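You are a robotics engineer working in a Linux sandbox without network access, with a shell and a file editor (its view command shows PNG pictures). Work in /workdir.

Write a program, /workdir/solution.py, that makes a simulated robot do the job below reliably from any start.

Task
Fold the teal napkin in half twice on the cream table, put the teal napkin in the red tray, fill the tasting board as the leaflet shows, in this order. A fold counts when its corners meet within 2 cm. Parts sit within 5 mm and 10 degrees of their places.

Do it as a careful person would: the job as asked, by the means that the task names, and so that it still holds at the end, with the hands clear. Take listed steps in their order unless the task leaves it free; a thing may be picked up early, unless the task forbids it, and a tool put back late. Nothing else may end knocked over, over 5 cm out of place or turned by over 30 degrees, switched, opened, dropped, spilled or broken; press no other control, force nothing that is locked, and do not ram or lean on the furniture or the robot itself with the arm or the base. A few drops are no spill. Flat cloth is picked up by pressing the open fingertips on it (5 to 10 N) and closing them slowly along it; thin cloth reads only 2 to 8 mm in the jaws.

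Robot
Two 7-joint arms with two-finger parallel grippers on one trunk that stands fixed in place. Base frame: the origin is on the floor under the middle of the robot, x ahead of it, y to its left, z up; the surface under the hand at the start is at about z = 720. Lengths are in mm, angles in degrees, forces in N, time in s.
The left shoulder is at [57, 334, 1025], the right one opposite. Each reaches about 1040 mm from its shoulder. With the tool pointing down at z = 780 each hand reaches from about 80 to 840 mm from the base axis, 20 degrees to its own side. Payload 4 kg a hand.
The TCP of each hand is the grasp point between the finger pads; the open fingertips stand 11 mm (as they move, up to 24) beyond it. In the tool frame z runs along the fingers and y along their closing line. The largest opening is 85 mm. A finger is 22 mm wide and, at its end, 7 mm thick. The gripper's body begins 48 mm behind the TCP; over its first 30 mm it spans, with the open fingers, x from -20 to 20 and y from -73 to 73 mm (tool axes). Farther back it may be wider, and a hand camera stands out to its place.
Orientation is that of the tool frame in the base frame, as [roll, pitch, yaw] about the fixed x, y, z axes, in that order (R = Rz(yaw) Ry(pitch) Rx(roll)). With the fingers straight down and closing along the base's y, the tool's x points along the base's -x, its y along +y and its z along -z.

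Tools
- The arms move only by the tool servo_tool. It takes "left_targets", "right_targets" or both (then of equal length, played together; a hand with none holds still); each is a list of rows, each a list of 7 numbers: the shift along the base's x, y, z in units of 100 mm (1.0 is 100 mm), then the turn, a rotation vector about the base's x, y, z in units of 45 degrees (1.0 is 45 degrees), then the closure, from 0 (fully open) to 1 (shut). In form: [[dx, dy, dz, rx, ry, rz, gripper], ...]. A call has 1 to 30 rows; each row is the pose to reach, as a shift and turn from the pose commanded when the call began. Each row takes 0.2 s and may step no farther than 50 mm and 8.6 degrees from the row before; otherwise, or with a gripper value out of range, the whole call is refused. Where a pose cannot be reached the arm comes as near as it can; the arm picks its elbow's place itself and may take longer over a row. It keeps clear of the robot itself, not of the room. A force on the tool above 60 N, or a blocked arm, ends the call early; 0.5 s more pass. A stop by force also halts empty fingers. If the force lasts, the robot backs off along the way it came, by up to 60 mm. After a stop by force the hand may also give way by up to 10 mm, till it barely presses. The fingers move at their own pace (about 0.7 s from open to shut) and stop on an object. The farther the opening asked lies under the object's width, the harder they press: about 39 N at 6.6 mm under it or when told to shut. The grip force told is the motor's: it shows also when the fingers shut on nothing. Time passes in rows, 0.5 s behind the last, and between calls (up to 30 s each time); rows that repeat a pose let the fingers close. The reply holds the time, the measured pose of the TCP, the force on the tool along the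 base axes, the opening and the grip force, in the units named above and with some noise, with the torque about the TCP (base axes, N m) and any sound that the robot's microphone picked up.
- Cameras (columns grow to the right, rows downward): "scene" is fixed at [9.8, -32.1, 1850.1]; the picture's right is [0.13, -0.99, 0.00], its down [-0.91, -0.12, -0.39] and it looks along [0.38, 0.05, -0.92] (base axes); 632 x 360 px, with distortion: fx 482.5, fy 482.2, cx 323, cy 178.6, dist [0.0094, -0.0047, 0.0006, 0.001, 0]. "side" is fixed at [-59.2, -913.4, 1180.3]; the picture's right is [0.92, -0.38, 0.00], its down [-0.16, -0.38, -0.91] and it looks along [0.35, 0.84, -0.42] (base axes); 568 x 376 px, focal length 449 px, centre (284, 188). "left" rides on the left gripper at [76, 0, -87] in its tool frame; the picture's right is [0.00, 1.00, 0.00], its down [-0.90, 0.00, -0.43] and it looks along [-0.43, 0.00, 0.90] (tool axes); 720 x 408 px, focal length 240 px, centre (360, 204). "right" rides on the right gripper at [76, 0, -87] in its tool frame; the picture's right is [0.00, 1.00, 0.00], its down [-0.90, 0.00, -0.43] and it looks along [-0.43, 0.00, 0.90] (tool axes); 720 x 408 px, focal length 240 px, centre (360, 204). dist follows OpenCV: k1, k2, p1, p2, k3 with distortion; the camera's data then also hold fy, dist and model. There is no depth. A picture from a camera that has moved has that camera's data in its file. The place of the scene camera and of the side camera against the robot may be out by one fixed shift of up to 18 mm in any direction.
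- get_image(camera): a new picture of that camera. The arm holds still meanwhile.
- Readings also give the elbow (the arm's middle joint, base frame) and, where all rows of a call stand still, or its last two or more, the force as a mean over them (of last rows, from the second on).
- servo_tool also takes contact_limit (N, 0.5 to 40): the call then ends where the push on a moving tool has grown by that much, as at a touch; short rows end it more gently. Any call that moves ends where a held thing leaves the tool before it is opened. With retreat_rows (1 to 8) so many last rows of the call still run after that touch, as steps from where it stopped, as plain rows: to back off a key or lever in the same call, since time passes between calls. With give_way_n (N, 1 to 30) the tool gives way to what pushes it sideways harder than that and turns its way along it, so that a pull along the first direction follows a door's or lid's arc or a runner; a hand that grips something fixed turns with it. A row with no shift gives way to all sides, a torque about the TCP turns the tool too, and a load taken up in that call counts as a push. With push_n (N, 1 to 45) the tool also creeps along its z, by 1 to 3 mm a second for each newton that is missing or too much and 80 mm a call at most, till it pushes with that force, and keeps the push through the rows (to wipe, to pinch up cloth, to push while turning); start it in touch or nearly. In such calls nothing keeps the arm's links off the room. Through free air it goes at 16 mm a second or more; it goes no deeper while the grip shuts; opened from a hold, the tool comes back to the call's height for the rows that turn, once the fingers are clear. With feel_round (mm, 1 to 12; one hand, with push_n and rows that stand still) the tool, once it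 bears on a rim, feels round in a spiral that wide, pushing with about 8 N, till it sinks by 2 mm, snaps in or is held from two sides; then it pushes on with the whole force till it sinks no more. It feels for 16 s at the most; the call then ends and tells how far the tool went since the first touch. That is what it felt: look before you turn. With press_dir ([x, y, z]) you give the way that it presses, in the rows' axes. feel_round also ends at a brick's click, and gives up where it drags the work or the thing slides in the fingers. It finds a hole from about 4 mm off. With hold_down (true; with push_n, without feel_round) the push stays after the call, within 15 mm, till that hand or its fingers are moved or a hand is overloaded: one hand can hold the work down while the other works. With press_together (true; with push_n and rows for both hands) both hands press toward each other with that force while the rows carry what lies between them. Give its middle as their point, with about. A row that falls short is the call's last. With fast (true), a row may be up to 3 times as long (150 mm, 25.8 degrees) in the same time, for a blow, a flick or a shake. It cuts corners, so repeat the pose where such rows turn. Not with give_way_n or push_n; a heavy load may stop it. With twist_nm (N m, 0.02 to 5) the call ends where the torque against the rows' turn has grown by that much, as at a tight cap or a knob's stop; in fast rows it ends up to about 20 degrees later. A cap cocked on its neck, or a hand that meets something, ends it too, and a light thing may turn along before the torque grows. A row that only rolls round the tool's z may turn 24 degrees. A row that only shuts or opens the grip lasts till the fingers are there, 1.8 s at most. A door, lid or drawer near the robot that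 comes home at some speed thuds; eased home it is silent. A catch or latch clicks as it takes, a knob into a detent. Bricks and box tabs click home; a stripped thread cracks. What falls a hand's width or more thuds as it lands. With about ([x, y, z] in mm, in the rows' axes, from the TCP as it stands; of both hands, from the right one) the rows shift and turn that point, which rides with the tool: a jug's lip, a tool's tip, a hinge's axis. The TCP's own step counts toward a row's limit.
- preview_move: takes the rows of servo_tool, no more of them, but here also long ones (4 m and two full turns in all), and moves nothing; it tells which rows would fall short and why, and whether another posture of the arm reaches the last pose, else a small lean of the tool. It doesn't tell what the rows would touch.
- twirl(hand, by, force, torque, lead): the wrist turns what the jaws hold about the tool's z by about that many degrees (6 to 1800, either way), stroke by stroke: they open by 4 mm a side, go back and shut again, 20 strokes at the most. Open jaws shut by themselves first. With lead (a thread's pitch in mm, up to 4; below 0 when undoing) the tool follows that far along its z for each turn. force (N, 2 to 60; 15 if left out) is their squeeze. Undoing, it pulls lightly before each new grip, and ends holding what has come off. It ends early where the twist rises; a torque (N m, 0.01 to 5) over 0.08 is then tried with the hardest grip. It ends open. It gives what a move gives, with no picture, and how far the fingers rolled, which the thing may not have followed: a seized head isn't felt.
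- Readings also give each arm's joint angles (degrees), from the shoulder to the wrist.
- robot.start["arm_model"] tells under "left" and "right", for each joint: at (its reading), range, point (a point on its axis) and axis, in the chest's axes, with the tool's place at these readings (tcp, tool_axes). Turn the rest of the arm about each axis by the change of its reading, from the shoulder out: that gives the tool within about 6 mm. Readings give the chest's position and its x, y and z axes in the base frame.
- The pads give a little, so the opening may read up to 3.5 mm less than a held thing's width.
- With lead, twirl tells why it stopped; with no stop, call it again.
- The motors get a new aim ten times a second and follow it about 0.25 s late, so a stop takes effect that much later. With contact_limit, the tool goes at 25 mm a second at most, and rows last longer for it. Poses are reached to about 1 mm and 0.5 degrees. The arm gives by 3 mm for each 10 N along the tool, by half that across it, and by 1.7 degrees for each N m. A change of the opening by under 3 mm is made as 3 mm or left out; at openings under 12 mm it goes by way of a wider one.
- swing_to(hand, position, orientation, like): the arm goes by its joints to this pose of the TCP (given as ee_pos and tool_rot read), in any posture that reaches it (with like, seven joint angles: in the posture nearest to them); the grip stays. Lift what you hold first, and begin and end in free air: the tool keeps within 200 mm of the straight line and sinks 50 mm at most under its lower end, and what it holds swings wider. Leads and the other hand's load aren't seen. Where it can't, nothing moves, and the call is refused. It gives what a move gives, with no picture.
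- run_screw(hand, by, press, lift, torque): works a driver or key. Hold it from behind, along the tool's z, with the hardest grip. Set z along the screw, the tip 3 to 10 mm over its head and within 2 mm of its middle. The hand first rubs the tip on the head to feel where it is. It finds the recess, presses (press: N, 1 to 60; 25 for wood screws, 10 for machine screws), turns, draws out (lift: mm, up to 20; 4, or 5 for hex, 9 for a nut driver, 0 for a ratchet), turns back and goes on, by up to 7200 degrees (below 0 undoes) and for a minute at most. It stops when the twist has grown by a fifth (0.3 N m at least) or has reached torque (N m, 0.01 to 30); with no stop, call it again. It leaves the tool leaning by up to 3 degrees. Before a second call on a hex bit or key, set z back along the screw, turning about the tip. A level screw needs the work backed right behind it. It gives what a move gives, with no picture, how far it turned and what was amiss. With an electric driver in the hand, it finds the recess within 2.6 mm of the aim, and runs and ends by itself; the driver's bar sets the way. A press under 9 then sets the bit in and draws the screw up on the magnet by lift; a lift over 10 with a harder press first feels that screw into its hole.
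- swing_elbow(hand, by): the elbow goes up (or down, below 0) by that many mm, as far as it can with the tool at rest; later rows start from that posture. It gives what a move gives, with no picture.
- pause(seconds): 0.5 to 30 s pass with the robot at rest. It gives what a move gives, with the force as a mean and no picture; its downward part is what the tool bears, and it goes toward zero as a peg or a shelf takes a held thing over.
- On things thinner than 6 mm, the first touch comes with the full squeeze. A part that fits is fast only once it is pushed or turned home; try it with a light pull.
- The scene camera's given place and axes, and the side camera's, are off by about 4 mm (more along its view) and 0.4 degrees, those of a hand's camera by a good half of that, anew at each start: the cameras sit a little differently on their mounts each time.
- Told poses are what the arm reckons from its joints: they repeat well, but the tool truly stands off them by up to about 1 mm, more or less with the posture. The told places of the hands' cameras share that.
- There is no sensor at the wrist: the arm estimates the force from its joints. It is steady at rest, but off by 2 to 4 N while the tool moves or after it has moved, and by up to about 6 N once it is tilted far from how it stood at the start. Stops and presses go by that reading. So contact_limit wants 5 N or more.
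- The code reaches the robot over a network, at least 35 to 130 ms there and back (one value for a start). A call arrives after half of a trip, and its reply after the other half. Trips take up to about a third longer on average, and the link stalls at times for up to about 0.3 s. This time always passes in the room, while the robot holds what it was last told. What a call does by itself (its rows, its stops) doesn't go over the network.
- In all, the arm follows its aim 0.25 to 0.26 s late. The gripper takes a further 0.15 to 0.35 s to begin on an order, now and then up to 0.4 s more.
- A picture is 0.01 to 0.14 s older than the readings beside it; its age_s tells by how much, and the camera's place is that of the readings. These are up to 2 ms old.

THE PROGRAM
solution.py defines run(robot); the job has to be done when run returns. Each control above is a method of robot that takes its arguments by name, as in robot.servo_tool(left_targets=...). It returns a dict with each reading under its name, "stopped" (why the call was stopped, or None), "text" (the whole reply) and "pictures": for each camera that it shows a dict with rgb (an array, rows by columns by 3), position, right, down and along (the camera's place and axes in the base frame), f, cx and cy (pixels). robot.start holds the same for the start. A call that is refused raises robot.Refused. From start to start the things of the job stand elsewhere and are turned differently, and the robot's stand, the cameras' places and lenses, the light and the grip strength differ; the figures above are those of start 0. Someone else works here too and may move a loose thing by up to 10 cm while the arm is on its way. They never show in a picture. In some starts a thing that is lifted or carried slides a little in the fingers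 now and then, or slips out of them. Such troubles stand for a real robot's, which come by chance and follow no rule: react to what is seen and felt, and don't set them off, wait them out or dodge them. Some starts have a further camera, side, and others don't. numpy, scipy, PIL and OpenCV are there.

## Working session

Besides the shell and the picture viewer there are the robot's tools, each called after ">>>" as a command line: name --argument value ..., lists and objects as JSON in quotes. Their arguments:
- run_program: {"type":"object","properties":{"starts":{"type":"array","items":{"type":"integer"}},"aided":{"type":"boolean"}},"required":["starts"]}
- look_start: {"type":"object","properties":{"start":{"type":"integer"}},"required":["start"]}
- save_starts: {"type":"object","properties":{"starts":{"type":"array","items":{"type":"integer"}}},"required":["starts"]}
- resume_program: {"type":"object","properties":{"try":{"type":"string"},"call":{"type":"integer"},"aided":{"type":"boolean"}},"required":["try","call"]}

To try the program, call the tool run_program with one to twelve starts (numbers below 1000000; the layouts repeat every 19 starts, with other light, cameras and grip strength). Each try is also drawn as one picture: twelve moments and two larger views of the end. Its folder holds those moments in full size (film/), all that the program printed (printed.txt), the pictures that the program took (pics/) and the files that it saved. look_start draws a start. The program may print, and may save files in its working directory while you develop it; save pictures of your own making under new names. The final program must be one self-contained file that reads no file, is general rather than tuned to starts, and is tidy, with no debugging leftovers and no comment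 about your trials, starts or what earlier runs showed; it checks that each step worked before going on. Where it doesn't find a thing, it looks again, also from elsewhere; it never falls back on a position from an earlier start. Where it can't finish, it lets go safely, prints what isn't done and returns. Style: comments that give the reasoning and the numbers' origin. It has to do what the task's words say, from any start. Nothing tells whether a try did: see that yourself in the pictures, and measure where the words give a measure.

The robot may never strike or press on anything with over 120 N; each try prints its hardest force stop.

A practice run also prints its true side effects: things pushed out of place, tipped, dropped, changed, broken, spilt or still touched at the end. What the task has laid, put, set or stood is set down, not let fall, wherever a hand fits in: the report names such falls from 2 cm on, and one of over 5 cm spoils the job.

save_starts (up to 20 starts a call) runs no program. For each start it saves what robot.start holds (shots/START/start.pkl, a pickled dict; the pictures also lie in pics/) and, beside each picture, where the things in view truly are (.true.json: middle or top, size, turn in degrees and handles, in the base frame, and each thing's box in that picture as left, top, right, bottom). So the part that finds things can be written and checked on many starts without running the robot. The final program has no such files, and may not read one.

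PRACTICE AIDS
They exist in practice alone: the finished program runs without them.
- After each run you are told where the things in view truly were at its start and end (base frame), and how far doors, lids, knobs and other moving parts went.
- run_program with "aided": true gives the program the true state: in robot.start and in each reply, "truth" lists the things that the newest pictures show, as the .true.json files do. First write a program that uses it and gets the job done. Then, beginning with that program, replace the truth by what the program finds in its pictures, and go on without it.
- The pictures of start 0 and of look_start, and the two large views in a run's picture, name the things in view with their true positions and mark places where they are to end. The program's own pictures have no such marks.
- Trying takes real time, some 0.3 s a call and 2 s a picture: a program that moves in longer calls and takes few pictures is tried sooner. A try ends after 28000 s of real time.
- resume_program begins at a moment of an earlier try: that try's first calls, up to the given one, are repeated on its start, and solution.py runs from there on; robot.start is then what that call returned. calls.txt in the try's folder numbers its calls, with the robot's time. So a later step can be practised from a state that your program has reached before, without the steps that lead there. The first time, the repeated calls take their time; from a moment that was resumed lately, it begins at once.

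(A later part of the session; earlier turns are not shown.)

>>> run_program --starts '[3819,3831,3834,3825,3841,3832,3820,3847,3827,3833,3842,3836]' --aided true

```text
start 3819: the program ran to its end; ended at 500 s after 202 calls; force stops 0; side effects: none; picture: runs/064_start3819/film.png
truly, at the start (base frame, mm): teal napkin middle [493.0, -136.0, 740.0], its own corners [[496.0, -26.0, 721.0], [550.0, -143.0, 739.0], [552.0, -195.0, 721.0], [437.0, -163.0, 721.0]], 21% lying open; cream table top [505.0, -100.0, 720.0], turned -90.0 degrees; red tray top [384.0, -403.0, 724.0], turned -84.0 degrees; vanilla taster middle [428.0, 224.0, 750.0], turned 161.0 degrees; wafer roll middle [557.0, 356.0, 762.0], turned -95.0 degrees; gelato spoon middle [547.0, 237.0, 771.0], turned -95.0 degrees; strawberry taster middle [460.0, 82.0, 750.0], turned -44.0 degrees; wafer roll middle [554.0, 317.0, 762.0], turned -95.0 degrees; gelato spoon middle [543.0, 197.0, 771.0], turned -95.0 degrees; chocolate taster middle [466.0, 393.0, 750.0], turned 99.0 degrees; wafer roll middle [550.0, 277.0, 762.0], turned -95.0 degrees; gelato spoon middle [540.0, 157.0, 771.0], turned -95.0 degrees; table number middle [536.0, 117.0, 771.0], turned -95.0 degrees; tasting leaflet middle [699.0, 310.0, 853.0], turned -90.0 degrees; garnish rack middle [547.0, 237.0, 734.0], turned -95.0 degrees; tasting board middle [330.0, 225.0, 730.0], turned -90.0 degrees
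truly, at the end (base frame, mm): teal napkin middle [464.0, -161.0, 722.0], its own corners [[618.0, -8.0, 723.0], [614.0, -303.0, 721.0], [314.0, -322.0, 721.0], [311.0, -6.0, 722.0]], 95% lying open; cream table top [505.0, -100.0, 720.0], turned -90.0 degrees; red tray top [383.0, -543.0, 724.0], turned -85.0 degrees; vanilla taster middle [428.0, 224.0, 750.0], turned 161.0 degrees; wafer roll middle [557.0, 356.0, 762.0], turned -95.0 degrees; gelato spoon middle [547.0, 237.0, 771.0], turned -95.0 degrees; strawberry taster middle [460.0, 82.0, 750.0], turned -44.0 degrees; wafer roll middle [554.0, 317.0, 762.0], turned -95.0 degrees; gelato spoon middle [543.0, 197.0, 771.0], turned -95.0 degrees; chocolate taster middle [466.0, 393.0, 750.0], turned 99.0 degrees; wafer roll middle [550.0, 277.0, 762.0], turned -95.0 degrees; gelato spoon middle [540.0, 157.0, 771.0], turned -95.0 degrees; table number middle [536.0, 117.0, 771.0], turned -95.0 degrees; red tray middle [383.0, -543.0, 730.0], turned -85.0 degrees; tasting board middle [330.0, 225.0, 730.0], turned -90.0 degrees; garnish rack middle [547.0, 237.0, 734.0], turned -95.0 degrees

start 3831: the program ran to its end; ended at 576 s after 318 calls; force stops 0; side effects: none; picture: runs/064_start3831/film.png
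truly, at the start (base frame, mm): teal napkin middle [441.0, 6.0, 739.0], its own corners [[462.0, 109.0, 721.0], [499.0, -1.0, 721.0], [499.0, -73.0, 721.0], [361.0, -4.0, 721.0]], 22% lying open; cream table top [505.0, 0.0, 720.0], turned -90.0 degrees; red tray top [534.0, -298.0, 724.0], turned -87.0 degrees; vanilla taster middle [425.0, 345.0, 750.0], turned -78.0 degrees; wafer roll middle [535.0, 415.0, 762.0], turned -85.0 degrees; gelato spoon middle [544.0, 296.0, 771.0], turned -85.0 degrees; strawberry taster middle [442.0, 240.0, 750.0], turned 10.0 degrees; wafer roll middle [538.0, 376.0, 762.0], turned -85.0 degrees; gelato spoon middle [547.0, 256.0, 771.0], turned -85.0 degrees; chocolate taster middle [433.0, 520.0, 750.0], turned -49.0 degrees; wafer roll middle [541.0, 336.0, 762.0], turned -85.0 degrees; gelato spoon middle [550.0, 216.0, 771.0], turned -85.0 degrees; table number middle [554.0, 176.0, 771.0], turned -85.0 degrees; tasting leaflet middle [695.0, 423.0, 853.0], turned -90.0 degrees; garnish rack middle [544.0, 296.0, 734.0], turned -85.0 degrees; red tray middle [534.0, -298.0, 730.0], turned -87.0 degrees
truly, at the end (base frame, mm): teal napkin middle [514.0, 17.0, 730.0], its own corners [[602.0, 190.0, 743.0], [664.0, -58.0, 727.0], [366.0, -139.0, 721.0], [479.0, 147.0, 723.0]], 61% lying open; cream table top [505.0, 0.0, 720.0], turned -90.0 degrees; red tray top [534.0, -297.0, 724.0], turned -87.0 degrees; vanilla taster middle [322.0, 411.0, 756.0], turned -32.0 degrees; wafer roll middle [322.0, 251.0, 797.0], turned -90.0 degrees; gelato spoon middle [357.0, 216.0, 770.0], turned -90.0 degrees; strawberry taster middle [322.0, 331.0, 756.0], turned -66.0 degrees; wafer roll middle [322.0, 331.0, 797.0], turned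 -90.0 degrees; gelato spoon middle [356.0, 298.0, 770.0], turned -90.0 degrees; chocolate taster middle [322.0, 252.0, 756.0], turned -54.0 degrees; wafer roll middle [321.0, 411.0, 797.0], turned -92.0 degrees; gelato spoon middle [357.0, 376.0, 770.0], turned -90.0 degrees; table number middle [360.0, 431.0, 770.0], turned -90.0 degrees; tasting board middle [330.0, 323.0, 730.0], turned -90.0 degrees; garnish rack middle [543.0, 296.0, 734.0], turned -85.0 degrees; red tray middle [534.0, -297.0, 730.0], turned -87.0 degrees
Not done: folding the napkin: the arm fell short of its aim

start 3834: the program ran to its end; ended at 644 s after 304 calls; force stops 0; side effects: none; picture: runs/064_start3834/film.png
truly, at the start (base frame, mm): teal napkin middle [423.0, -144.0, 739.0], its own corners [[463.0, -40.0, 721.0], [467.0, -159.0, 721.0], [450.0, -233.0, 721.0], [359.0, -139.0, 721.0]], 20% lying open; cream table top [505.0, -100.0, 720.0], turned -90.0 degrees; red tray top [582.0, -417.0, 724.0], turned -107.0 degrees; vanilla taster middle [431.0, 245.0, 750.0], turned 162.0 degrees; wafer roll middle [534.0, 290.0, 762.0], turned -91.0 degrees; gelato spoon middle [532.0, 170.0, 771.0], turned -91.0 degrees; strawberry taster middle [381.0, 11.0, 750.0], turned 133.0 degrees; wafer roll middle [534.0, 250.0, 762.0], turned -91.0 degrees; gelato spoon middle [531.0, 130.0, 771.0], turned -91.0 degrees; chocolate taster middle [528.0, 411.0, 750.0], turned 159.0 degrees; wafer roll middle [533.0, 210.0, 762.0], turned -91.0 degrees; gelato spoon middle [531.0, 90.0, 771.0], turned -91.0 degrees; table number middle [530.0, 50.0, 771.0], turned -91.0 degrees; garnish rack middle [532.0, 170.0, 734.0], turned -91.0 degrees; tasting leaflet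 middle [702.0, 297.0, 853.0], turned -90.0 degrees; tasting board middle [330.0, 225.0, 730.0], turned -90.0 degrees
truly, at the end (base frame, mm): teal napkin middle [580.0, -417.0, 728.0], its own corners [[520.0, -336.0, 725.0], [528.0, -337.0, 728.0], [520.0, -312.0, 729.0], [520.0, -337.0, 726.0]], 27% lying open; cream table top [505.0, -100.0, 720.0], turned -90.0 degrees; red tray top [583.0, -416.0, 724.0], turned -107.0 degrees; vanilla taster middle [322.0, 312.0, 756.0], turned 111.0 degrees; wafer roll middle [534.0, 290.0, 762.0], turned -91.0 degrees; gelato spoon middle [533.0, 170.0, 771.0], turned -91.0 degrees; strawberry taster middle [322.0, 232.0, 756.0], turned 96.0 degrees; wafer roll middle [534.0, 250.0, 762.0], turned -91.0 degrees; gelato spoon middle [532.0, 130.0, 771.0], turned -91.0 degrees; chocolate taster middle [322.0, 153.0, 756.0], turned 155.0 degrees; wafer roll middle [533.0, 210.0, 762.0], turned -91.0 degrees; gelato spoon middle [531.0, 90.0, 771.0], turned -91.0 degrees; table number middle [360.0, 332.0, 770.0], turned -90.0 degrees; tasting board middle [330.0, 224.0, 730.0], turned -90.0 degrees; garnish rack middle [533.0, 170.0, 734.0], turned -91.0 degrees; tasting leaflet middle [702.0, 297.0, 853.0], turned -90.0 degrees

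start 3825: the program ran to its end; ended at 463 s after 193 calls; force stops 0; side effects: none; picture: runs/064_start3825/film.png
truly, at the start (base frame, mm): teal napkin middle [512.0, -33.0, 739.0], its own corners [[510.0, 83.0, 721.0], [570.0, -5.0, 721.0], [580.0, -88.0, 737.0], [467.0, -85.0, 721.0]], 23% lying open; cream table top [555.0, 0.0, 720.0], turned -90.0 degrees; red tray top [622.0, -353.0, 724.0], turned -94.0 degrees; vanilla taster middle [476.0, 358.0, 750.0], turned 22.0 degrees; wafer roll middle [582.0, 487.0, 762.0], turned -84.0 degrees; gelato spoon middle [595.0, 368.0, 771.0], turned -84.0 degrees; strawberry taster middle [643.0, 97.0, 750.0], turned -72.0 degrees; wafer roll middle [586.0, 447.0, 762.0], turned -84.0 degrees; gelato spoon middle [599.0, 328.0, 771.0], turned -84.0 degrees; chocolate taster middle [529.0, 142.0, 750.0], turned -161.0 degrees; wafer roll middle [590.0, 408.0, 762.0], turned -84.0 degrees; gelato spoon middle [603.0, 288.0, 771.0], turned -84.0 degrees; table number middle [608.0, 248.0, 771.0], turned -84.0 degrees; tasting leaflet middle [748.0, 409.0, 853.0], turned -90.0 degrees; garnish rack middle [595.0, 368.0, 734.0], turned -84.0 degrees; tasting board middle [380.0, 325.0, 730.0], turned -90.0 degrees
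truly, at the end (base frame, mm): teal napkin middle [457.0, -11.0, 722.0], its own corners [[600.0, -175.0, 721.0], [617.0, 125.0, 721.0], [320.0, 153.0, 727.0], [300.0, -156.0, 724.0]], 94% lying open; cream table top [555.0, 0.0, 720.0], turned -90.0 degrees; red tray top [564.0, -412.0, 724.0], turned -94.0 degrees; vanilla taster middle [476.0, 358.0, 750.0], turned 22.0 degrees; wafer roll middle [582.0, 487.0, 762.0], turned -84.0 degrees; gelato spoon middle [595.0, 368.0, 771.0], turned -84.0 degrees; strawberry taster middle [501.0, 442.0, 750.0], turned -57.0 degrees; wafer roll middle [586.0, 447.0, 762.0], turned -84.0 degrees; gelato spoon middle [599.0, 328.0, 771.0], turned -84.0 degrees; chocolate taster middle [520.0, 273.0, 750.0], turned 154.0 degrees; wafer roll middle [590.0, 408.0, 762.0], turned -84.0 degrees; gelato spoon middle [603.0, 288.0, 771.0], turned -84.0 degrees; table number middle [608.0, 248.0, 771.0], turned -84.0 degrees; tasting board middle [380.0, 325.0, 730.0], turned -90.0 degrees; red tray middle [564.0, -412.0, 730.0], turned -94.0 degrees; garnish rack middle [595.0, 368.0, 734.0], turned -84.0 degrees

start 3841: the program ran to its end; ended at 660 s after 308 calls; force stops 0; side effects: none; picture: runs/064_start3841/film.png
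truly, at the start (base frame, mm): teal napkin middle [469.0, -175.0, 739.0], its own corners [[497.0, -67.0, 723.0], [520.0, -173.0, 721.0], [522.0, -272.0, 721.0], [367.0, -143.0, 721.0]], 25% lying open; cream table top [505.0, -100.0, 720.0], turned -90.0 degrees; red tray top [440.0, -414.0, 724.0], turned -104.0 degrees; vanilla taster middle [439.0, 100.0, 750.0], turned -82.0 degrees; wafer roll middle [549.0, 326.0, 762.0], turned -88.0 degrees; gelato spoon middle [553.0, 206.0, 771.0], turned -88.0 degrees; strawberry taster middle [582.0, -15.0, 750.0], turned -145.0 degrees; wafer roll middle [550.0, 286.0, 762.0], turned -88.0 degrees; gelato spoon middle [554.0, 166.0, 771.0], turned -88.0 degrees; chocolate taster middle [406.0, 409.0, 750.0], turned -86.0 degrees; wafer roll middle [552.0, 246.0, 762.0], turned -88.0 degrees; gelato spoon middle [556.0, 126.0, 771.0], turned -88.0 degrees; table number middle [557.0, 86.0, 771.0], turned -88.0 degrees; tasting leaflet middle [699.0, 294.0, 853.0], turned -91.0 degrees; garnish rack middle [553.0, 206.0, 734.0], turned -88.0 degrees; tasting board middle [330.0, 225.0, 730.0], turned -90.0 degrees
truly, at the end (base frame, mm): teal napkin middle [445.0, -408.0, 727.0], its own corners [[539.0, -376.0, 730.0], [528.0, -376.0, 731.0], [536.0, -337.0, 725.0], [542.0, -348.0, 725.0]], 29% lying open; cream table top [505.0, -100.0, 720.0], turned -90.0 degrees; red tray top [442.0, -415.0, 724.0], turned -104.0 degrees; vanilla taster middle [321.0, 314.0, 756.0], turned -116.0 degrees; wafer roll middle [549.0, 326.0, 762.0], turned -88.0 degrees; gelato spoon middle [553.0, 206.0, 771.0], turned -88.0 degrees; strawberry taster middle [460.0, 187.0, 750.0], turned 178.0 degrees; wafer roll middle [550.0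, 286.0, 762.0], turned -88.0 degrees; gelato spoon middle [554.0, 166.0, 771.0], turned -88.0 degrees; chocolate taster middle [406.0, 409.0, 750.0], turned -86.0 degrees; wafer roll middle [552.0, 246.0, 762.0], turned -88.0 degrees; gelato spoon middle [555.0, 126.0, 771.0], turned -88.0 degrees; table number middle [359.0, 334.0, 770.0], turned -90.0 degrees; tasting board middle [330.0, 225.0, 730.0], turned -90.0 degrees; garnish rack middle [553.0, 206.0, 734.0], turned -88.0 degrees; red tray middle [442.0, -415.0, 730.0], turned -104.0 degrees

start 3832: the program ran to its end; ended at 656 s after 319 calls; force stops 0; side effects: none; picture: runs/064_start3832/film.png
truly, at the start (base frame, mm): teal napkin middle [453.0, -124.0, 737.0], its own corners [[494.0, -6.0, 721.0], [536.0, -108.0, 721.0], [510.0, -204.0, 721.0], [367.0, -139.0, 721.0]], 28% lying open; cream table top [505.0, -100.0, 720.0], turned -90.0 degrees; red tray top [446.0, -395.0, 724.0], turned -54.0 degrees; vanilla taster middle [441.0, 301.0, 750.0], turned -80.0 degrees; wafer roll middle [557.0, 304.0, 762.0], turned -94.0 degrees; gelato spoon middle [550.0, 184.0, 771.0], turned -94.0 degrees; strawberry taster middle [440.0, 146.0, 750.0], turned -158.0 degrees; wafer roll middle [555.0, 264.0, 762.0], turned -94.0 degrees; gelato spoon middle [547.0, 144.0, 771.0], turned -94.0 degrees; chocolate taster middle [453.0, 36.0, 750.0], turned -125.0 degrees; wafer roll middle [552.0, 224.0, 762.0], turned -94.0 degrees; gelato spoon middle [544.0, 104.0, 771.0], turned -94.0 degrees; table number middle [542.0, 64.0, 771.0], turned -94.0 degrees; tasting leaflet middle [699.0, 310.0, 853.0], turned -90.0 degrees; garnish rack middle [550.0, 184.0, 734.0], turned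 -94.0 degrees; tasting board middle [330.0, 225.0, 730.0], turned -90.0 degrees
truly, at the end (base frame, mm): teal napkin middle [449.0, -389.0, 726.0], its own corners [[462.0, -284.0, 725.0], [464.0, -288.0, 730.0], [468.0, -285.0, 729.0], [469.0, -286.0, 728.0]], 26% lying open; cream table top [505.0, -100.0, 720.0], turned -90.0 degrees; red tray top [448.0, -395.0, 724.0], turned -54.0 degrees; vanilla taster middle [323.0, 312.0, 756.0], turned 4.0 degrees; wafer roll middle [557.0, 304.0, 762.0], turned -93.0 degrees; gelato spoon middle [550.0, 184.0, 771.0], turned -93.0 degrees; strawberry taster middle [323.0, 232.0, 756.0], turned -161.0 degrees; wafer roll middle [555.0, 264.0, 762.0], turned -93.0 degrees; gelato spoon middle [548.0, 144.0, 771.0], turned -93.0 degrees; chocolate taster middle [322.0, 152.0, 756.0], turned -133.0 degrees; wafer roll middle [323.0, 312.0, 797.0], turned -92.0 degrees; gelato spoon middle [546.0, 104.0, 771.0], turned -93.0 degrees; table number middle [361.0, 332.0, 770.0], turned -90.0 degrees; tasting board middle [331.0, 224.0, 730.0], turned -90.0 degrees; garnish rack middle [550.0, 184.0, 734.0], turned -93.0 degrees; red tray middle [448.0, -395.0, 730.0], turned -54.0 degrees

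start 3820: the program ran to its end; ended at 649 s after 308 calls; force stops 0; side effects: none; picture: runs/064_start3820/film.png
truly, at the start (base frame, mm): teal napkin middle [507.0, -193.0, 739.0], its own corners [[541.0, -91.0, 721.0], [561.0, -200.0, 721.0], [555.0, -271.0, 724.0], [454.0, -186.0, 720.0]], 20% lying open; cream table top [655.0, -150.0, 720.0], turned -90.0 degrees; red tray top [736.0, -494.0, 724.0], turned -129.0 degrees; vanilla taster middle [578.0, 171.0, 750.0], turned 170.0 degrees; wafer roll middle [680.0, 295.0, 762.0], turned -90.0 degrees; gelato spoon middle [680.0, 175.0, 771.0], turned -90.0 degrees; strawberry taster middle [688.0, -39.0, 750.0], turned -178.0 degrees; wafer roll middle [680.0, 255.0, 762.0], turned -90.0 degrees; gelato spoon middle [680.0, 135.0, 771.0], turned -90.0 degrees; chocolate taster middle [565.0, -16.0, 750.0], turned -111.0 degrees; wafer roll middle [680.0, 215.0, 762.0], turned -90.0 degrees; gelato spoon middle [680.0, 95.0, 771.0], turned -90.0 degrees; table number middle [680.0, 55.0, 771.0], turned -90.0 degrees; tasting board middle [480.0, 175.0, 730.0], turned -90.0 degrees; garnish rack middle [680.0, 175.0, 734.0], turned -90.0 degrees; tasting leaflet middle [849.0, 207.0, 853.0], turned -89.0 degrees
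truly, at the end (base frame, mm): teal napkin middle [730.0, -498.0, 728.0], its own corners [[726.0, -387.0, 725.0], [702.0, -394.0, 725.0], [724.0, -407.0, 731.0], [776.0, -396.0, 725.0]], 30% lying open; cream table top [655.0, -150.0, 720.0], turned -90.0 degrees; red tray top [739.0, -496.0, 724.0], turned -129.0 degrees; vanilla taster middle [472.0, 263.0, 756.0], turned -142.0 degrees; wafer roll middle [680.0, 295.0, 762.0], turned -90.0 degrees; gelato spoon middle [680.0, 175.0, 771.0], turned -90.0 degrees; strawberry taster middle [472.0, 183.0, 756.0], turned -88.0 degrees; wafer roll middle [680.0, 255.0, 762.0], turned -90.0 degrees; gelato spoon middle [680.0, 135.0, 771.0], turned -90.0 degrees; chocolate taster middle [589.0, 265.0, 750.0], turned -154.0 degrees; wafer roll middle [680.0, 215.0, 762.0], turned -90.0 degrees; gelato spoon middle [680.0, 95.0, 771.0], turned -90.0 degrees; table number middle [510.0, 283.0, 770.0], turned -90.0 degrees; tasting board middle [480.0, 175.0, 730.0], turned -90.0 degrees; garnish rack middle [680.0, 175.0, 734.0], turned -90.0 degrees; tasting leaflet middle [849.0, 207.0, 853.0], turned -89.0 degrees

start 3847: the program ran to its end; ended at 518 s after 225 calls; force stops 0; side effects: none; picture: runs/064_start3847/film.png
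truly, at the start (base frame, mm): teal napkin middle [564.0, -63.0, 738.0], its own corners [[582.0, 51.0, 721.0], [622.0, -64.0, 721.0], [626.0, -126.0, 726.0], [488.0, -85.0, 721.0]], 24% lying open; cream table top [655.0, 0.0, 720.0], turned -90.0 degrees; red tray top [573.0, -335.0, 724.0], turned -121.0 degrees; vanilla taster middle [674.0, 479.0, 750.0], turned 95.0 degrees; wafer roll middle [686.0, 402.0, 762.0], turned -85.0 degrees; gelato spoon middle [696.0, 283.0, 771.0], turned -85.0 degrees; strawberry taster middle [552.0, 82.0, 750.0], turned -87.0 degrees; wafer roll middle [689.0, 362.0, 762.0], turned -85.0 degrees; gelato spoon middle [699.0, 243.0, 771.0], turned -85.0 degrees; chocolate taster middle [575.0, 420.0, 750.0], turned -98.0 degrees; wafer roll middle [693.0, 323.0, 762.0], turned -85.0 degrees; gelato spoon middle [702.0, 203.0, 771.0], turned -85.0 degrees; table number middle [706.0, 163.0, 771.0], turned -85.0 degrees; tasting board middle [480.0, 325.0, 730.0], turned -90.0 degrees; red tray middle [573.0, -335.0, 730.0], turned -121.0 degrees; garnish rack middle [696.0, 283.0, 734.0], turned -85.0 degrees
truly, at the end (base frame, mm): teal napkin middle [552.0, -47.0, 722.0], its own corners [[436.0, 137.0, 726.0], [684.0, 48.0, 721.0], [679.0, -219.0, 724.0], [382.0, -167.0, 722.0]], 93% lying open; cream table top [655.0, 0.0, 720.0], turned -90.0 degrees; red tray top [563.0, -475.0, 724.0], turned -121.0 degrees; vanilla taster middle [674.0, 479.0, 750.0], turned 95.0 degrees; wafer roll middle [686.0, 402.0, 762.0], turned -85.0 degrees; gelato spoon middle [696.0, 283.0, 771.0], turned -85.0 degrees; strawberry taster middle [589.0, 225.0, 750.0], turned -90.0 degrees; wafer roll middle [689.0, 362.0, 762.0], turned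 -85.0 degrees; gelato spoon middle [699.0, 243.0, 771.0], turned -85.0 degrees; chocolate taster middle [575.0, 420.0, 750.0], turned -98.0 degrees; wafer roll middle [693.0, 323.0, 762.0], turned -85.0 degrees; gelato spoon middle [702.0, 203.0, 771.0], turned -85.0 degrees; table number middle [706.0, 163.0, 771.0], turned -85.0 degrees; tasting board middle [480.0, 325.0, 730.0], turned -90.0 degrees; red tray middle [563.0, -475.0, 730.0], turned -121.0 degrees

start 3827: the program ran to its end; ended at 647 s after 296 calls; force stops 0; side effects: none; picture: runs/064_start3827/film.png
truly, at the start (base frame, mm): teal napkin middle [394.0, -148.0, 742.0], its own corners [[457.0, -63.0, 721.0], [450.0, -171.0, 724.0], [417.0, -238.0, 721.0], [328.0, -117.0, 721.0]], 23% lying open; cream table top [505.0, -100.0, 720.0], turned -90.0 degrees; red tray top [481.0, -381.0, 724.0], turned -81.0 degrees; vanilla taster middle [403.0, 419.0, 750.0], turned -80.0 degrees; wafer roll middle [536.0, 368.0, 762.0], turned -92.0 degrees; gelato spoon middle [533.0, 248.0, 771.0], turned -92.0 degrees; strawberry taster middle [500.0, 51.0, 750.0], turned -150.0 degrees; wafer roll middle [535.0, 328.0, 762.0], turned -92.0 degrees; gelato spoon middle [531.0, 208.0, 771.0], turned -92.0 degrees; chocolate taster middle [425.0, 99.0, 750.0], turned 90.0 degrees; wafer roll middle [534.0, 288.0, 762.0], turned -92.0 degrees; gelato spoon middle [530.0, 168.0, 771.0], turned -92.0 degrees; table number middle [529.0, 128.0, 771.0], turned -92.0 degrees; tasting leaflet middle [683.0, 290.0, 853.0], turned -89.0 degrees; garnish rack middle [533.0, 248.0, 734.0], turned -92.0 degrees; tasting board middle [330.0, 225.0, 730.0], turned -90.0 degrees
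truly, at the end (base frame, mm): teal napkin middle [463.0, -373.0, 728.0], its own corners [[514.0, -286.0, 725.0], [509.0, -277.0, 733.0], [511.0, -281.0, 730.0], [522.0, -293.0, 728.0]], 26% lying open; cream table top [505.0, -100.0, 720.0], turned -90.0 degrees; red tray top [478.0, -381.0, 724.0], turned -81.0 degrees; vanilla taster middle [403.0, 419.0, 750.0], turned -80.0 degrees; wafer roll middle [536.0, 368.0, 762.0], turned -92.0 degrees; gelato spoon middle [533.0, 248.0, 771.0], turned -92.0 degrees; strawberry taster middle [441.0, 193.0, 750.0], turned 158.0 degrees; wafer roll middle [535.0, 328.0, 762.0], turned -92.0 degrees; gelato spoon middle [531.0, 208.0, 771.0], turned -92.0 degrees; chocolate taster middle [425.0, 99.0, 750.0], turned 90.0 degrees; wafer roll middle [534.0, 288.0, 762.0], turned -92.0 degrees; gelato spoon middle [530.0, 168.0, 771.0], turned -92.0 degrees; table number middle [529.0, 128.0, 771.0], turned -92.0 degrees; tasting board middle [330.0, 225.0, 730.0], turned -90.0 degrees; red tray middle [478.0, -381.0, 730.0], turned -81.0 degrees; garnish rack middle [533.0, 248.0, 734.0], turned -92.0 degrees

start 3833: the program ran to its end; ended at 658 s after 344 calls; force stops 0; side effects: none; picture: runs/064_start3833/film.png
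truly, at the start (base frame, mm): teal napkin middle [423.0, -102.0, 739.0], its own corners [[463.0, -1.0, 722.0], [467.0, -107.0, 721.0], [434.0, -214.0, 721.0], [340.0, -65.0, 721.0]], 23% lying open; cream table top [505.0, -100.0, 720.0], turned -90.0 degrees; red tray top [465.0, -477.0, 724.0], turned -106.0 degrees; vanilla taster middle [472.0, 372.0, 750.0], turned -89.0 degrees; wafer roll middle [551.0, 352.0, 762.0], turned -92.0 degrees; gelato spoon middle [547.0, 232.0, 771.0], turned -92.0 degrees; strawberry taster middle [467.0, 100.0, 750.0], turned -32.0 degrees; wafer roll middle [550.0, 312.0, 762.0], turned -92.0 degrees; gelato spoon middle [546.0, 192.0, 771.0], turned -92.0 degrees; chocolate taster middle [441.0, 265.0, 750.0], turned 2.0 degrees; wafer roll middle [549.0, 272.0, 762.0], turned -92.0 degrees; gelato spoon middle [545.0, 152.0, 771.0], turned -92.0 degrees; table number middle [544.0, 112.0, 771.0], turned -92.0 degrees; tasting leaflet middle [694.0, 302.0, 853.0], turned -90.0 degrees; garnish rack middle [547.0, 232.0, 734.0], turned -92.0 degrees; tasting board middle [330.0, 225.0, 730.0], turned -90.0 degrees
truly, at the end (base frame, mm): teal napkin middle [469.0, -476.0, 728.0], its own corners [[411.0, -382.0, 725.0], [422.0, -391.0, 730.0], [423.0, -384.0, 730.0], [416.0, -386.0, 731.0]], 26% lying open; cream table top [505.0, -100.0, 720.0], turned -90.0 degrees; red tray top [468.0, -477.0, 724.0], turned -106.0 degrees; vanilla taster middle [323.0, 312.0, 756.0], turned -116.0 degrees; wafer roll middle [322.0, 152.0, 797.0], turned -89.0 degrees; gelato spoon middle [547.0, 232.0, 771.0], turned -92.0 degrees; strawberry taster middle [323.0, 232.0, 756.0], turned -43.0 degrees; wafer roll middle [324.0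, 232.0, 797.0], turned -89.0 degrees; gelato spoon middle [546.0, 192.0, 771.0], turned -92.0 degrees; chocolate taster middle [323.0, 152.0, 756.0], turned -2.0 degrees; wafer roll middle [323.0, 312.0, 797.0], turned -89.0 degrees; gelato spoon middle [545.0, 152.0, 771.0], turned -92.0 degrees; table number middle [361.0, 332.0, 770.0], turned -90.0 degrees; tasting board middle [331.0, 224.0, 730.0], turned -90.0 degrees; garnish rack middle [547.0, 232.0, 734.0], turned -92.0 degrees; red tray middle [468.0, -477.0, 730.0], turned -106.0 degrees

start 3842: the program ran to its end; ended at 664 s after 285 calls; force stops 0; side effects: none; picture: runs/064_start3842/film.png
truly, at the start (base frame, mm): teal napkin middle [445.0, -61.0, 741.0], its own corners [[471.0, 35.0, 724.0], [496.0, -65.0, 721.0], [480.0, -162.0, 721.0], [361.0, -45.0, 721.0]], 24% lying open; cream table top [555.0, 0.0, 720.0], turned -90.0 degrees; red tray top [434.0, -349.0, 724.0], turned -116.0 degrees; vanilla taster middle [483.0, 348.0, 750.0], turned -89.0 degrees; wafer roll middle [597.0, 360.0, 762.0], turned -88.0 degrees; gelato spoon middle [601.0, 240.0, 771.0], turned -88.0 degrees; strawberry taster middle [472.0, 147.0, 750.0], turned 139.0 degrees; wafer roll middle [598.0, 320.0, 762.0], turned -88.0 degrees; gelato spoon middle [602.0, 200.0, 771.0], turned -88.0 degrees; chocolate taster middle [569.0, 456.0, 750.0], turned -1.0 degrees; wafer roll middle [600.0, 280.0, 762.0], turned -88.0 degrees; gelato spoon middle [604.0, 160.0, 771.0], turned -88.0 degrees; table number middle [605.0, 120.0, 771.0], turned -88.0 degrees; tasting leaflet middle [749.0, 410.0, 853.0], turned -90.0 degrees; garnish rack middle [601.0, 240.0, 734.0], turned -88.0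 degrees; tasting board middle [380.0, 325.0, 730.0], turned -90.0 degrees
truly, at the end (base frame, mm): teal napkin middle [424.0, -352.0, 728.0], its own corners [[403.0, -265.0, 733.0], [378.0, -253.0, 725.0], [382.0, -252.0, 735.0], [431.0, -247.0, 726.0]], 28% lying open; cream table top [555.0, 0.0, 720.0], turned -90.0 degrees; red tray top [432.0, -348.0, 724.0], turned -116.0 degrees; vanilla taster middle [483.0, 348.0, 750.0], turned -89.0 degrees; wafer roll middle [597.0, 360.0, 762.0], turned -88.0 degrees; gelato spoon middle [601.0, 240.0, 771.0], turned -88.0 degrees; strawberry taster middle [472.0, 147.0, 750.0], turned 139.0 degrees; wafer roll middle [598.0, 320.0, 762.0], turned -88.0 degrees; gelato spoon middle [602.0, 200.0, 771.0], turned -88.0 degrees; chocolate taster middle [569.0, 456.0, 750.0], turned -1.0 degrees; wafer roll middle [600.0, 280.0, 762.0], turned -88.0 degrees; gelato spoon middle [604.0, 160.0, 771.0], turned -88.0 degrees; table number middle [605.0, 120.0, 771.0], turned -88.0 degrees; tasting board middle [380.0, 325.0, 730.0], turned -90.0 degrees; red tray middle [432.0, -348.0, 730.0], turned -116.0 degrees; garnish rack middle [601.0, 240.0, 734.0], turned -88.0 degrees

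start 3836: the program ran to its end; ended at 656 s after 312 calls; force stops 0; side effects: none; picture: runs/064_start3836/film.png
truly, at the start (base frame, mm): teal napkin middle [605.0, -165.0, 740.0], its own corners [[636.0, -47.0, 721.0], [671.0, -148.0, 721.0], [661.0, -232.0, 721.0], [495.0, -160.0, 722.0]], 23% lying open; cream table top [655.0, -150.0, 720.0], turned -90.0 degrees; red tray top [627.0, -420.0, 724.0], turned -102.0 degrees; vanilla taster middle [593.0, 199.0, 750.0], turned -117.0 degrees; wafer roll middle [690.0, 302.0, 762.0], turned -86.0 degrees; gelato spoon middle [698.0, 182.0, 771.0], turned -86.0 degrees; strawberry taster middle [601.0, 10.0, 750.0], turned 69.0 degrees; wafer roll middle [693.0, 262.0, 762.0], turned -86.0 degrees; gelato spoon middle [701.0, 142.0, 771.0], turned -86.0 degrees; chocolate taster middle [604.0, 341.0, 750.0], turned -65.0 degrees; wafer roll middle [695.0, 222.0, 762.0], turned -86.0 degrees; gelato spoon middle [704.0, 102.0, 771.0], turned -86.0 degrees; table number middle [707.0, 62.0, 771.0], turned -86.0 degrees; tasting board middle [480.0, 175.0, 730.0], turned -90.0 degrees; garnish rack middle [698.0, 182.0, 734.0], turned -86.0 degrees; red tray middle [627.0, -420.0, 730.0], turned -102.0 degrees
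truly, at the end (base frame, mm): teal napkin middle [639.0, -458.0, 728.0], its own corners [[583.0, -369.0, 730.0], [577.0, -378.0, 725.0], [585.0, -371.0, 726.0], [584.0, -369.0, 729.0]], 25% lying open; cream table top [655.0, -150.0, 720.0], turned -90.0 degrees; red tray top [629.0, -420.0, 724.0], turned -102.0 degrees; vanilla taster middle [472.0, 263.0, 756.0], turned -132.0 degrees; wafer roll middle [690.0, 302.0, 762.0], turned -86.0 degrees; gelato spoon middle [698.0, 182.0, 771.0], turned -86.0 degrees; strawberry taster middle [609.0, 113.0, 750.0], turned 38.0 degrees; wafer roll middle [693.0, 262.0, 762.0], turned -86.0 degrees; gelato spoon middle [701.0, 142.0, 771.0], turned -86.0 degrees; chocolate taster middle [604.0, 341.0, 750.0], turned -65.0 degrees; wafer roll middle [695.0, 222.0, 762.0], turned -86.0 degrees; gelato spoon middle [704.0, 102.0, 771.0], turned -86.0 degrees; table number middle [509.0, 283.0, 770.0], turned -90.0 degrees; tasting board middle [480.0, 175.0, 730.0], turned -90.0 degrees; garnish rack middle [698.0, 182.0, 734.0], turned -86.0 degrees; tasting leaflet middle [849.0, 259.0, 853.0], turned -91.0 degrees
```

```bash
cd /workdir; python3 fs.py 064 | cut -c1-220 | head -230
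```

```text
3819
3820 
  F304 P4.0/2|4.0/6 A1.9/27|1.9/26 U1.9/27|1.9/28 hang 22,25z16/7/4/0 1.9/26|1.9/27 drag 6,19 
    look 6,19[319x157]t14 crea 6,18 look 6,15[156x315]t14 P5.6/5|66.4/0 A4.5/9|66.4/0 A4.8/5|66.4/0 A2.9/26|66.4/0 stag 4,13L297/307 open 4,13L297/307 P2.9/27|2.9/12 stag 10,25L244/274 open 16,23L255/284 P2.9/27|2.4/26 s
    look 69[196x176]t19 look 68[198x176]t19 p1.9 spin 62 half 66 draw 73 look 73[193x182]t25 look 74[195x183]t26
3825
3827 
  F387 P5.9/5|5.6/4 A3.6/5|2.3/6 A2.0/30|2.0/30 U2.0/30|2.0/31 hang 16,25z0/1/3/6 2.0/31|2.0/31 drag 6,6 
    look 6,6[315x158]t9 crea 6,6 look 6,7[159x314]t10 P8.5/30|54.0/0 A10.4/28|54.0/0 A10.8/31|54.0/0 A11.2/31|54.0/0 stag 6,6L305/297 open 6,6L304/296 P10.8/31|2.9/27 stag 6,8L260/253 open 6,8L261/253 P10.8/31|2.9/30 sta
    look 26[162x174]t16 look 26[161x171]t16 p2.9 spin 21 half 21 draw 20 look 20[164x166]t33
3831
3832 
  F262 P2.0/27|4.4/5 A2.0/28|2.4/6 A2.0/28|2.0/28 U2.0/28|2.0/28 hang 4,19z6/7/0/3 2.0/28|2.0/28 drag 2,2 
    look 2,2[317x159]t6 crea 2,2 look 2,3[160x316]t6 P2.9/28|66.0/0 stag 2,3L290/293 open 2,3L290/293 P2.9/28|4.4/9 stag 4,4L248/254 open 4,4L250/255 P2.9/27|4.0/17 stag 4,4L246/250 pinc 4,4L246/250 U2.9/28|4.0/17 hang 2
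    look 9[160x163]t11 look 9[162x160]t11 A85.1/0|4.0/5 A85.1/0|4.8/3 A85.1/0|2.9/28 p2.9 spin 10 half 8 draw 8 look 8[162x161]t27 look 8[161x161]t27
3833 
  F250 P2.0/35|2.0/37 U2.0/34|2.0/38 hang 5,10z4/5/0/2 2.0/34|2.0/37 drag 4,9 
    look 4,9[316x158]t9 crea 4,10 look 4,9[157x313]t9 P2.8/38|54.4/0 stag 4,9L289/289 open 4,9L289/289 P2.8/38|2.8/33 stag 5,10L238/239 open 4,10L242/243 P2.8/38|2.8/26 stag 6,9L223/225 open 5,11L225/225 P2.8/38|3.2/38 s
    look 8[162x158]t12 look 9[162x157]t12 p2.0 spin 10 half 15 draw 14 look 15[159x168]t26 SETBACK stopped in row 5 (left hand): the force on the tool 
3834 
  F305 P1.9/42|1.9/42 U1.9/41|1.9/42 hang 9,16z6/9/1/0 1.9/42|1.9/42 drag 7,8 
    look 7,8[318x158]t7 crea 7,8 look 7,8[156x317]t7 P4.3/13|66.5/0 A4.3/13|66.5/0 A6.5/6|66.5/0 A2.9/42|66.5/0 stag 5,13L279/290 P2.9/41|2.4/31 stag 4,25L204/227 open 4,24L212/235 P2.9/42|2.9/42 stag 3,23L215/237 pinc 3
    look 29[175x165]t33 look 29[176x164]t34 A85.2/0|1.9/42 p1.9 spin 30 half 27 draw 27 look 27[176x159]t27
3836 
  F324 P2.1/24|2.1/24 U2.1/24|2.1/24 hang 18,20z4/10/0/2 2.1/24|2.1/24 drag 2,14 
    look 1,15[316x159]t15 crea 1,15 look 1,15[158x315]t15 P3.3/23|54.0/0 stag 1,13L278/282 open 1,13L278/282 P3.3/23|3.3/24 stag 1,13L254/260 open 1,14L256/263 P3.3/23|2.7/18 stag 1,15L240/250 open 2,16L241/252 P3.3/24|3
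    look 18[157x167]t26 look 24[164x154]t25 A85.2/0|3.6/7 A85.2/0|4.8/3 A85.2/0|3.6/8 p3.3 spin 24 half 13 draw 14 look 13[160x160]t43 look 13[161x159]t33 look 12[160x159]t33 GIVEUP putting the napkin in the tray: the na
3841 
  F351 P6.0/3|1.9/24 A3.6/4|1.9/24 A3.6/4|1.9/24 A3.1/4|1.9/24 U2.4/2|1.9/24 hang 9,15z1/4/7/0 2.4/3|1.9/24 drag 2,13 
    look 2,14[313x157]t15 crea 2,14 look 2,13[156x312]t15 P7.6/15|66.0/0 A6.8/18|66.0/0 A6.8/18|66.0/0 A2.4/7|66.0/0 stag 2,10L291/294 open 2,10L289/293 P2.4/7|4.0/6 stag 5,16L234/249 open 5,16L236/251 P2.4/7|3.1/24 stag
    look 24[161x169]t15 look 24[169x160]t15 p1.9 spin 27 half 36 draw 40 look 40[188x162]t22 look 39[187x163]t21
3842 
  F381 P1.9/35|1.9/37 U1.9/35|1.9/37 hang 24,26z11/10/3/0 1.9/35|1.9/37 drag 7,15 
    look 6,15[317x158]t13 crea 7,15 look 6,14[159x315]t13 P3.0/31|54.3/0 stag 8,20L266/287 open 8,20L266/287 P3.0/30|2.7/36 stag 10,20L206/231 open 9,20L219/242 P3.0/30|2.7/27 stag 19,19L202/233 open 19,20L205/236 P3.0/3
    look 48[168x182]t25 look 50[184x169]t25 A85.1/0|2.7/37 p2.7 spin 49 half 48 draw 53 look 54[178x184]t34 look 54[176x183]t30
3847
```

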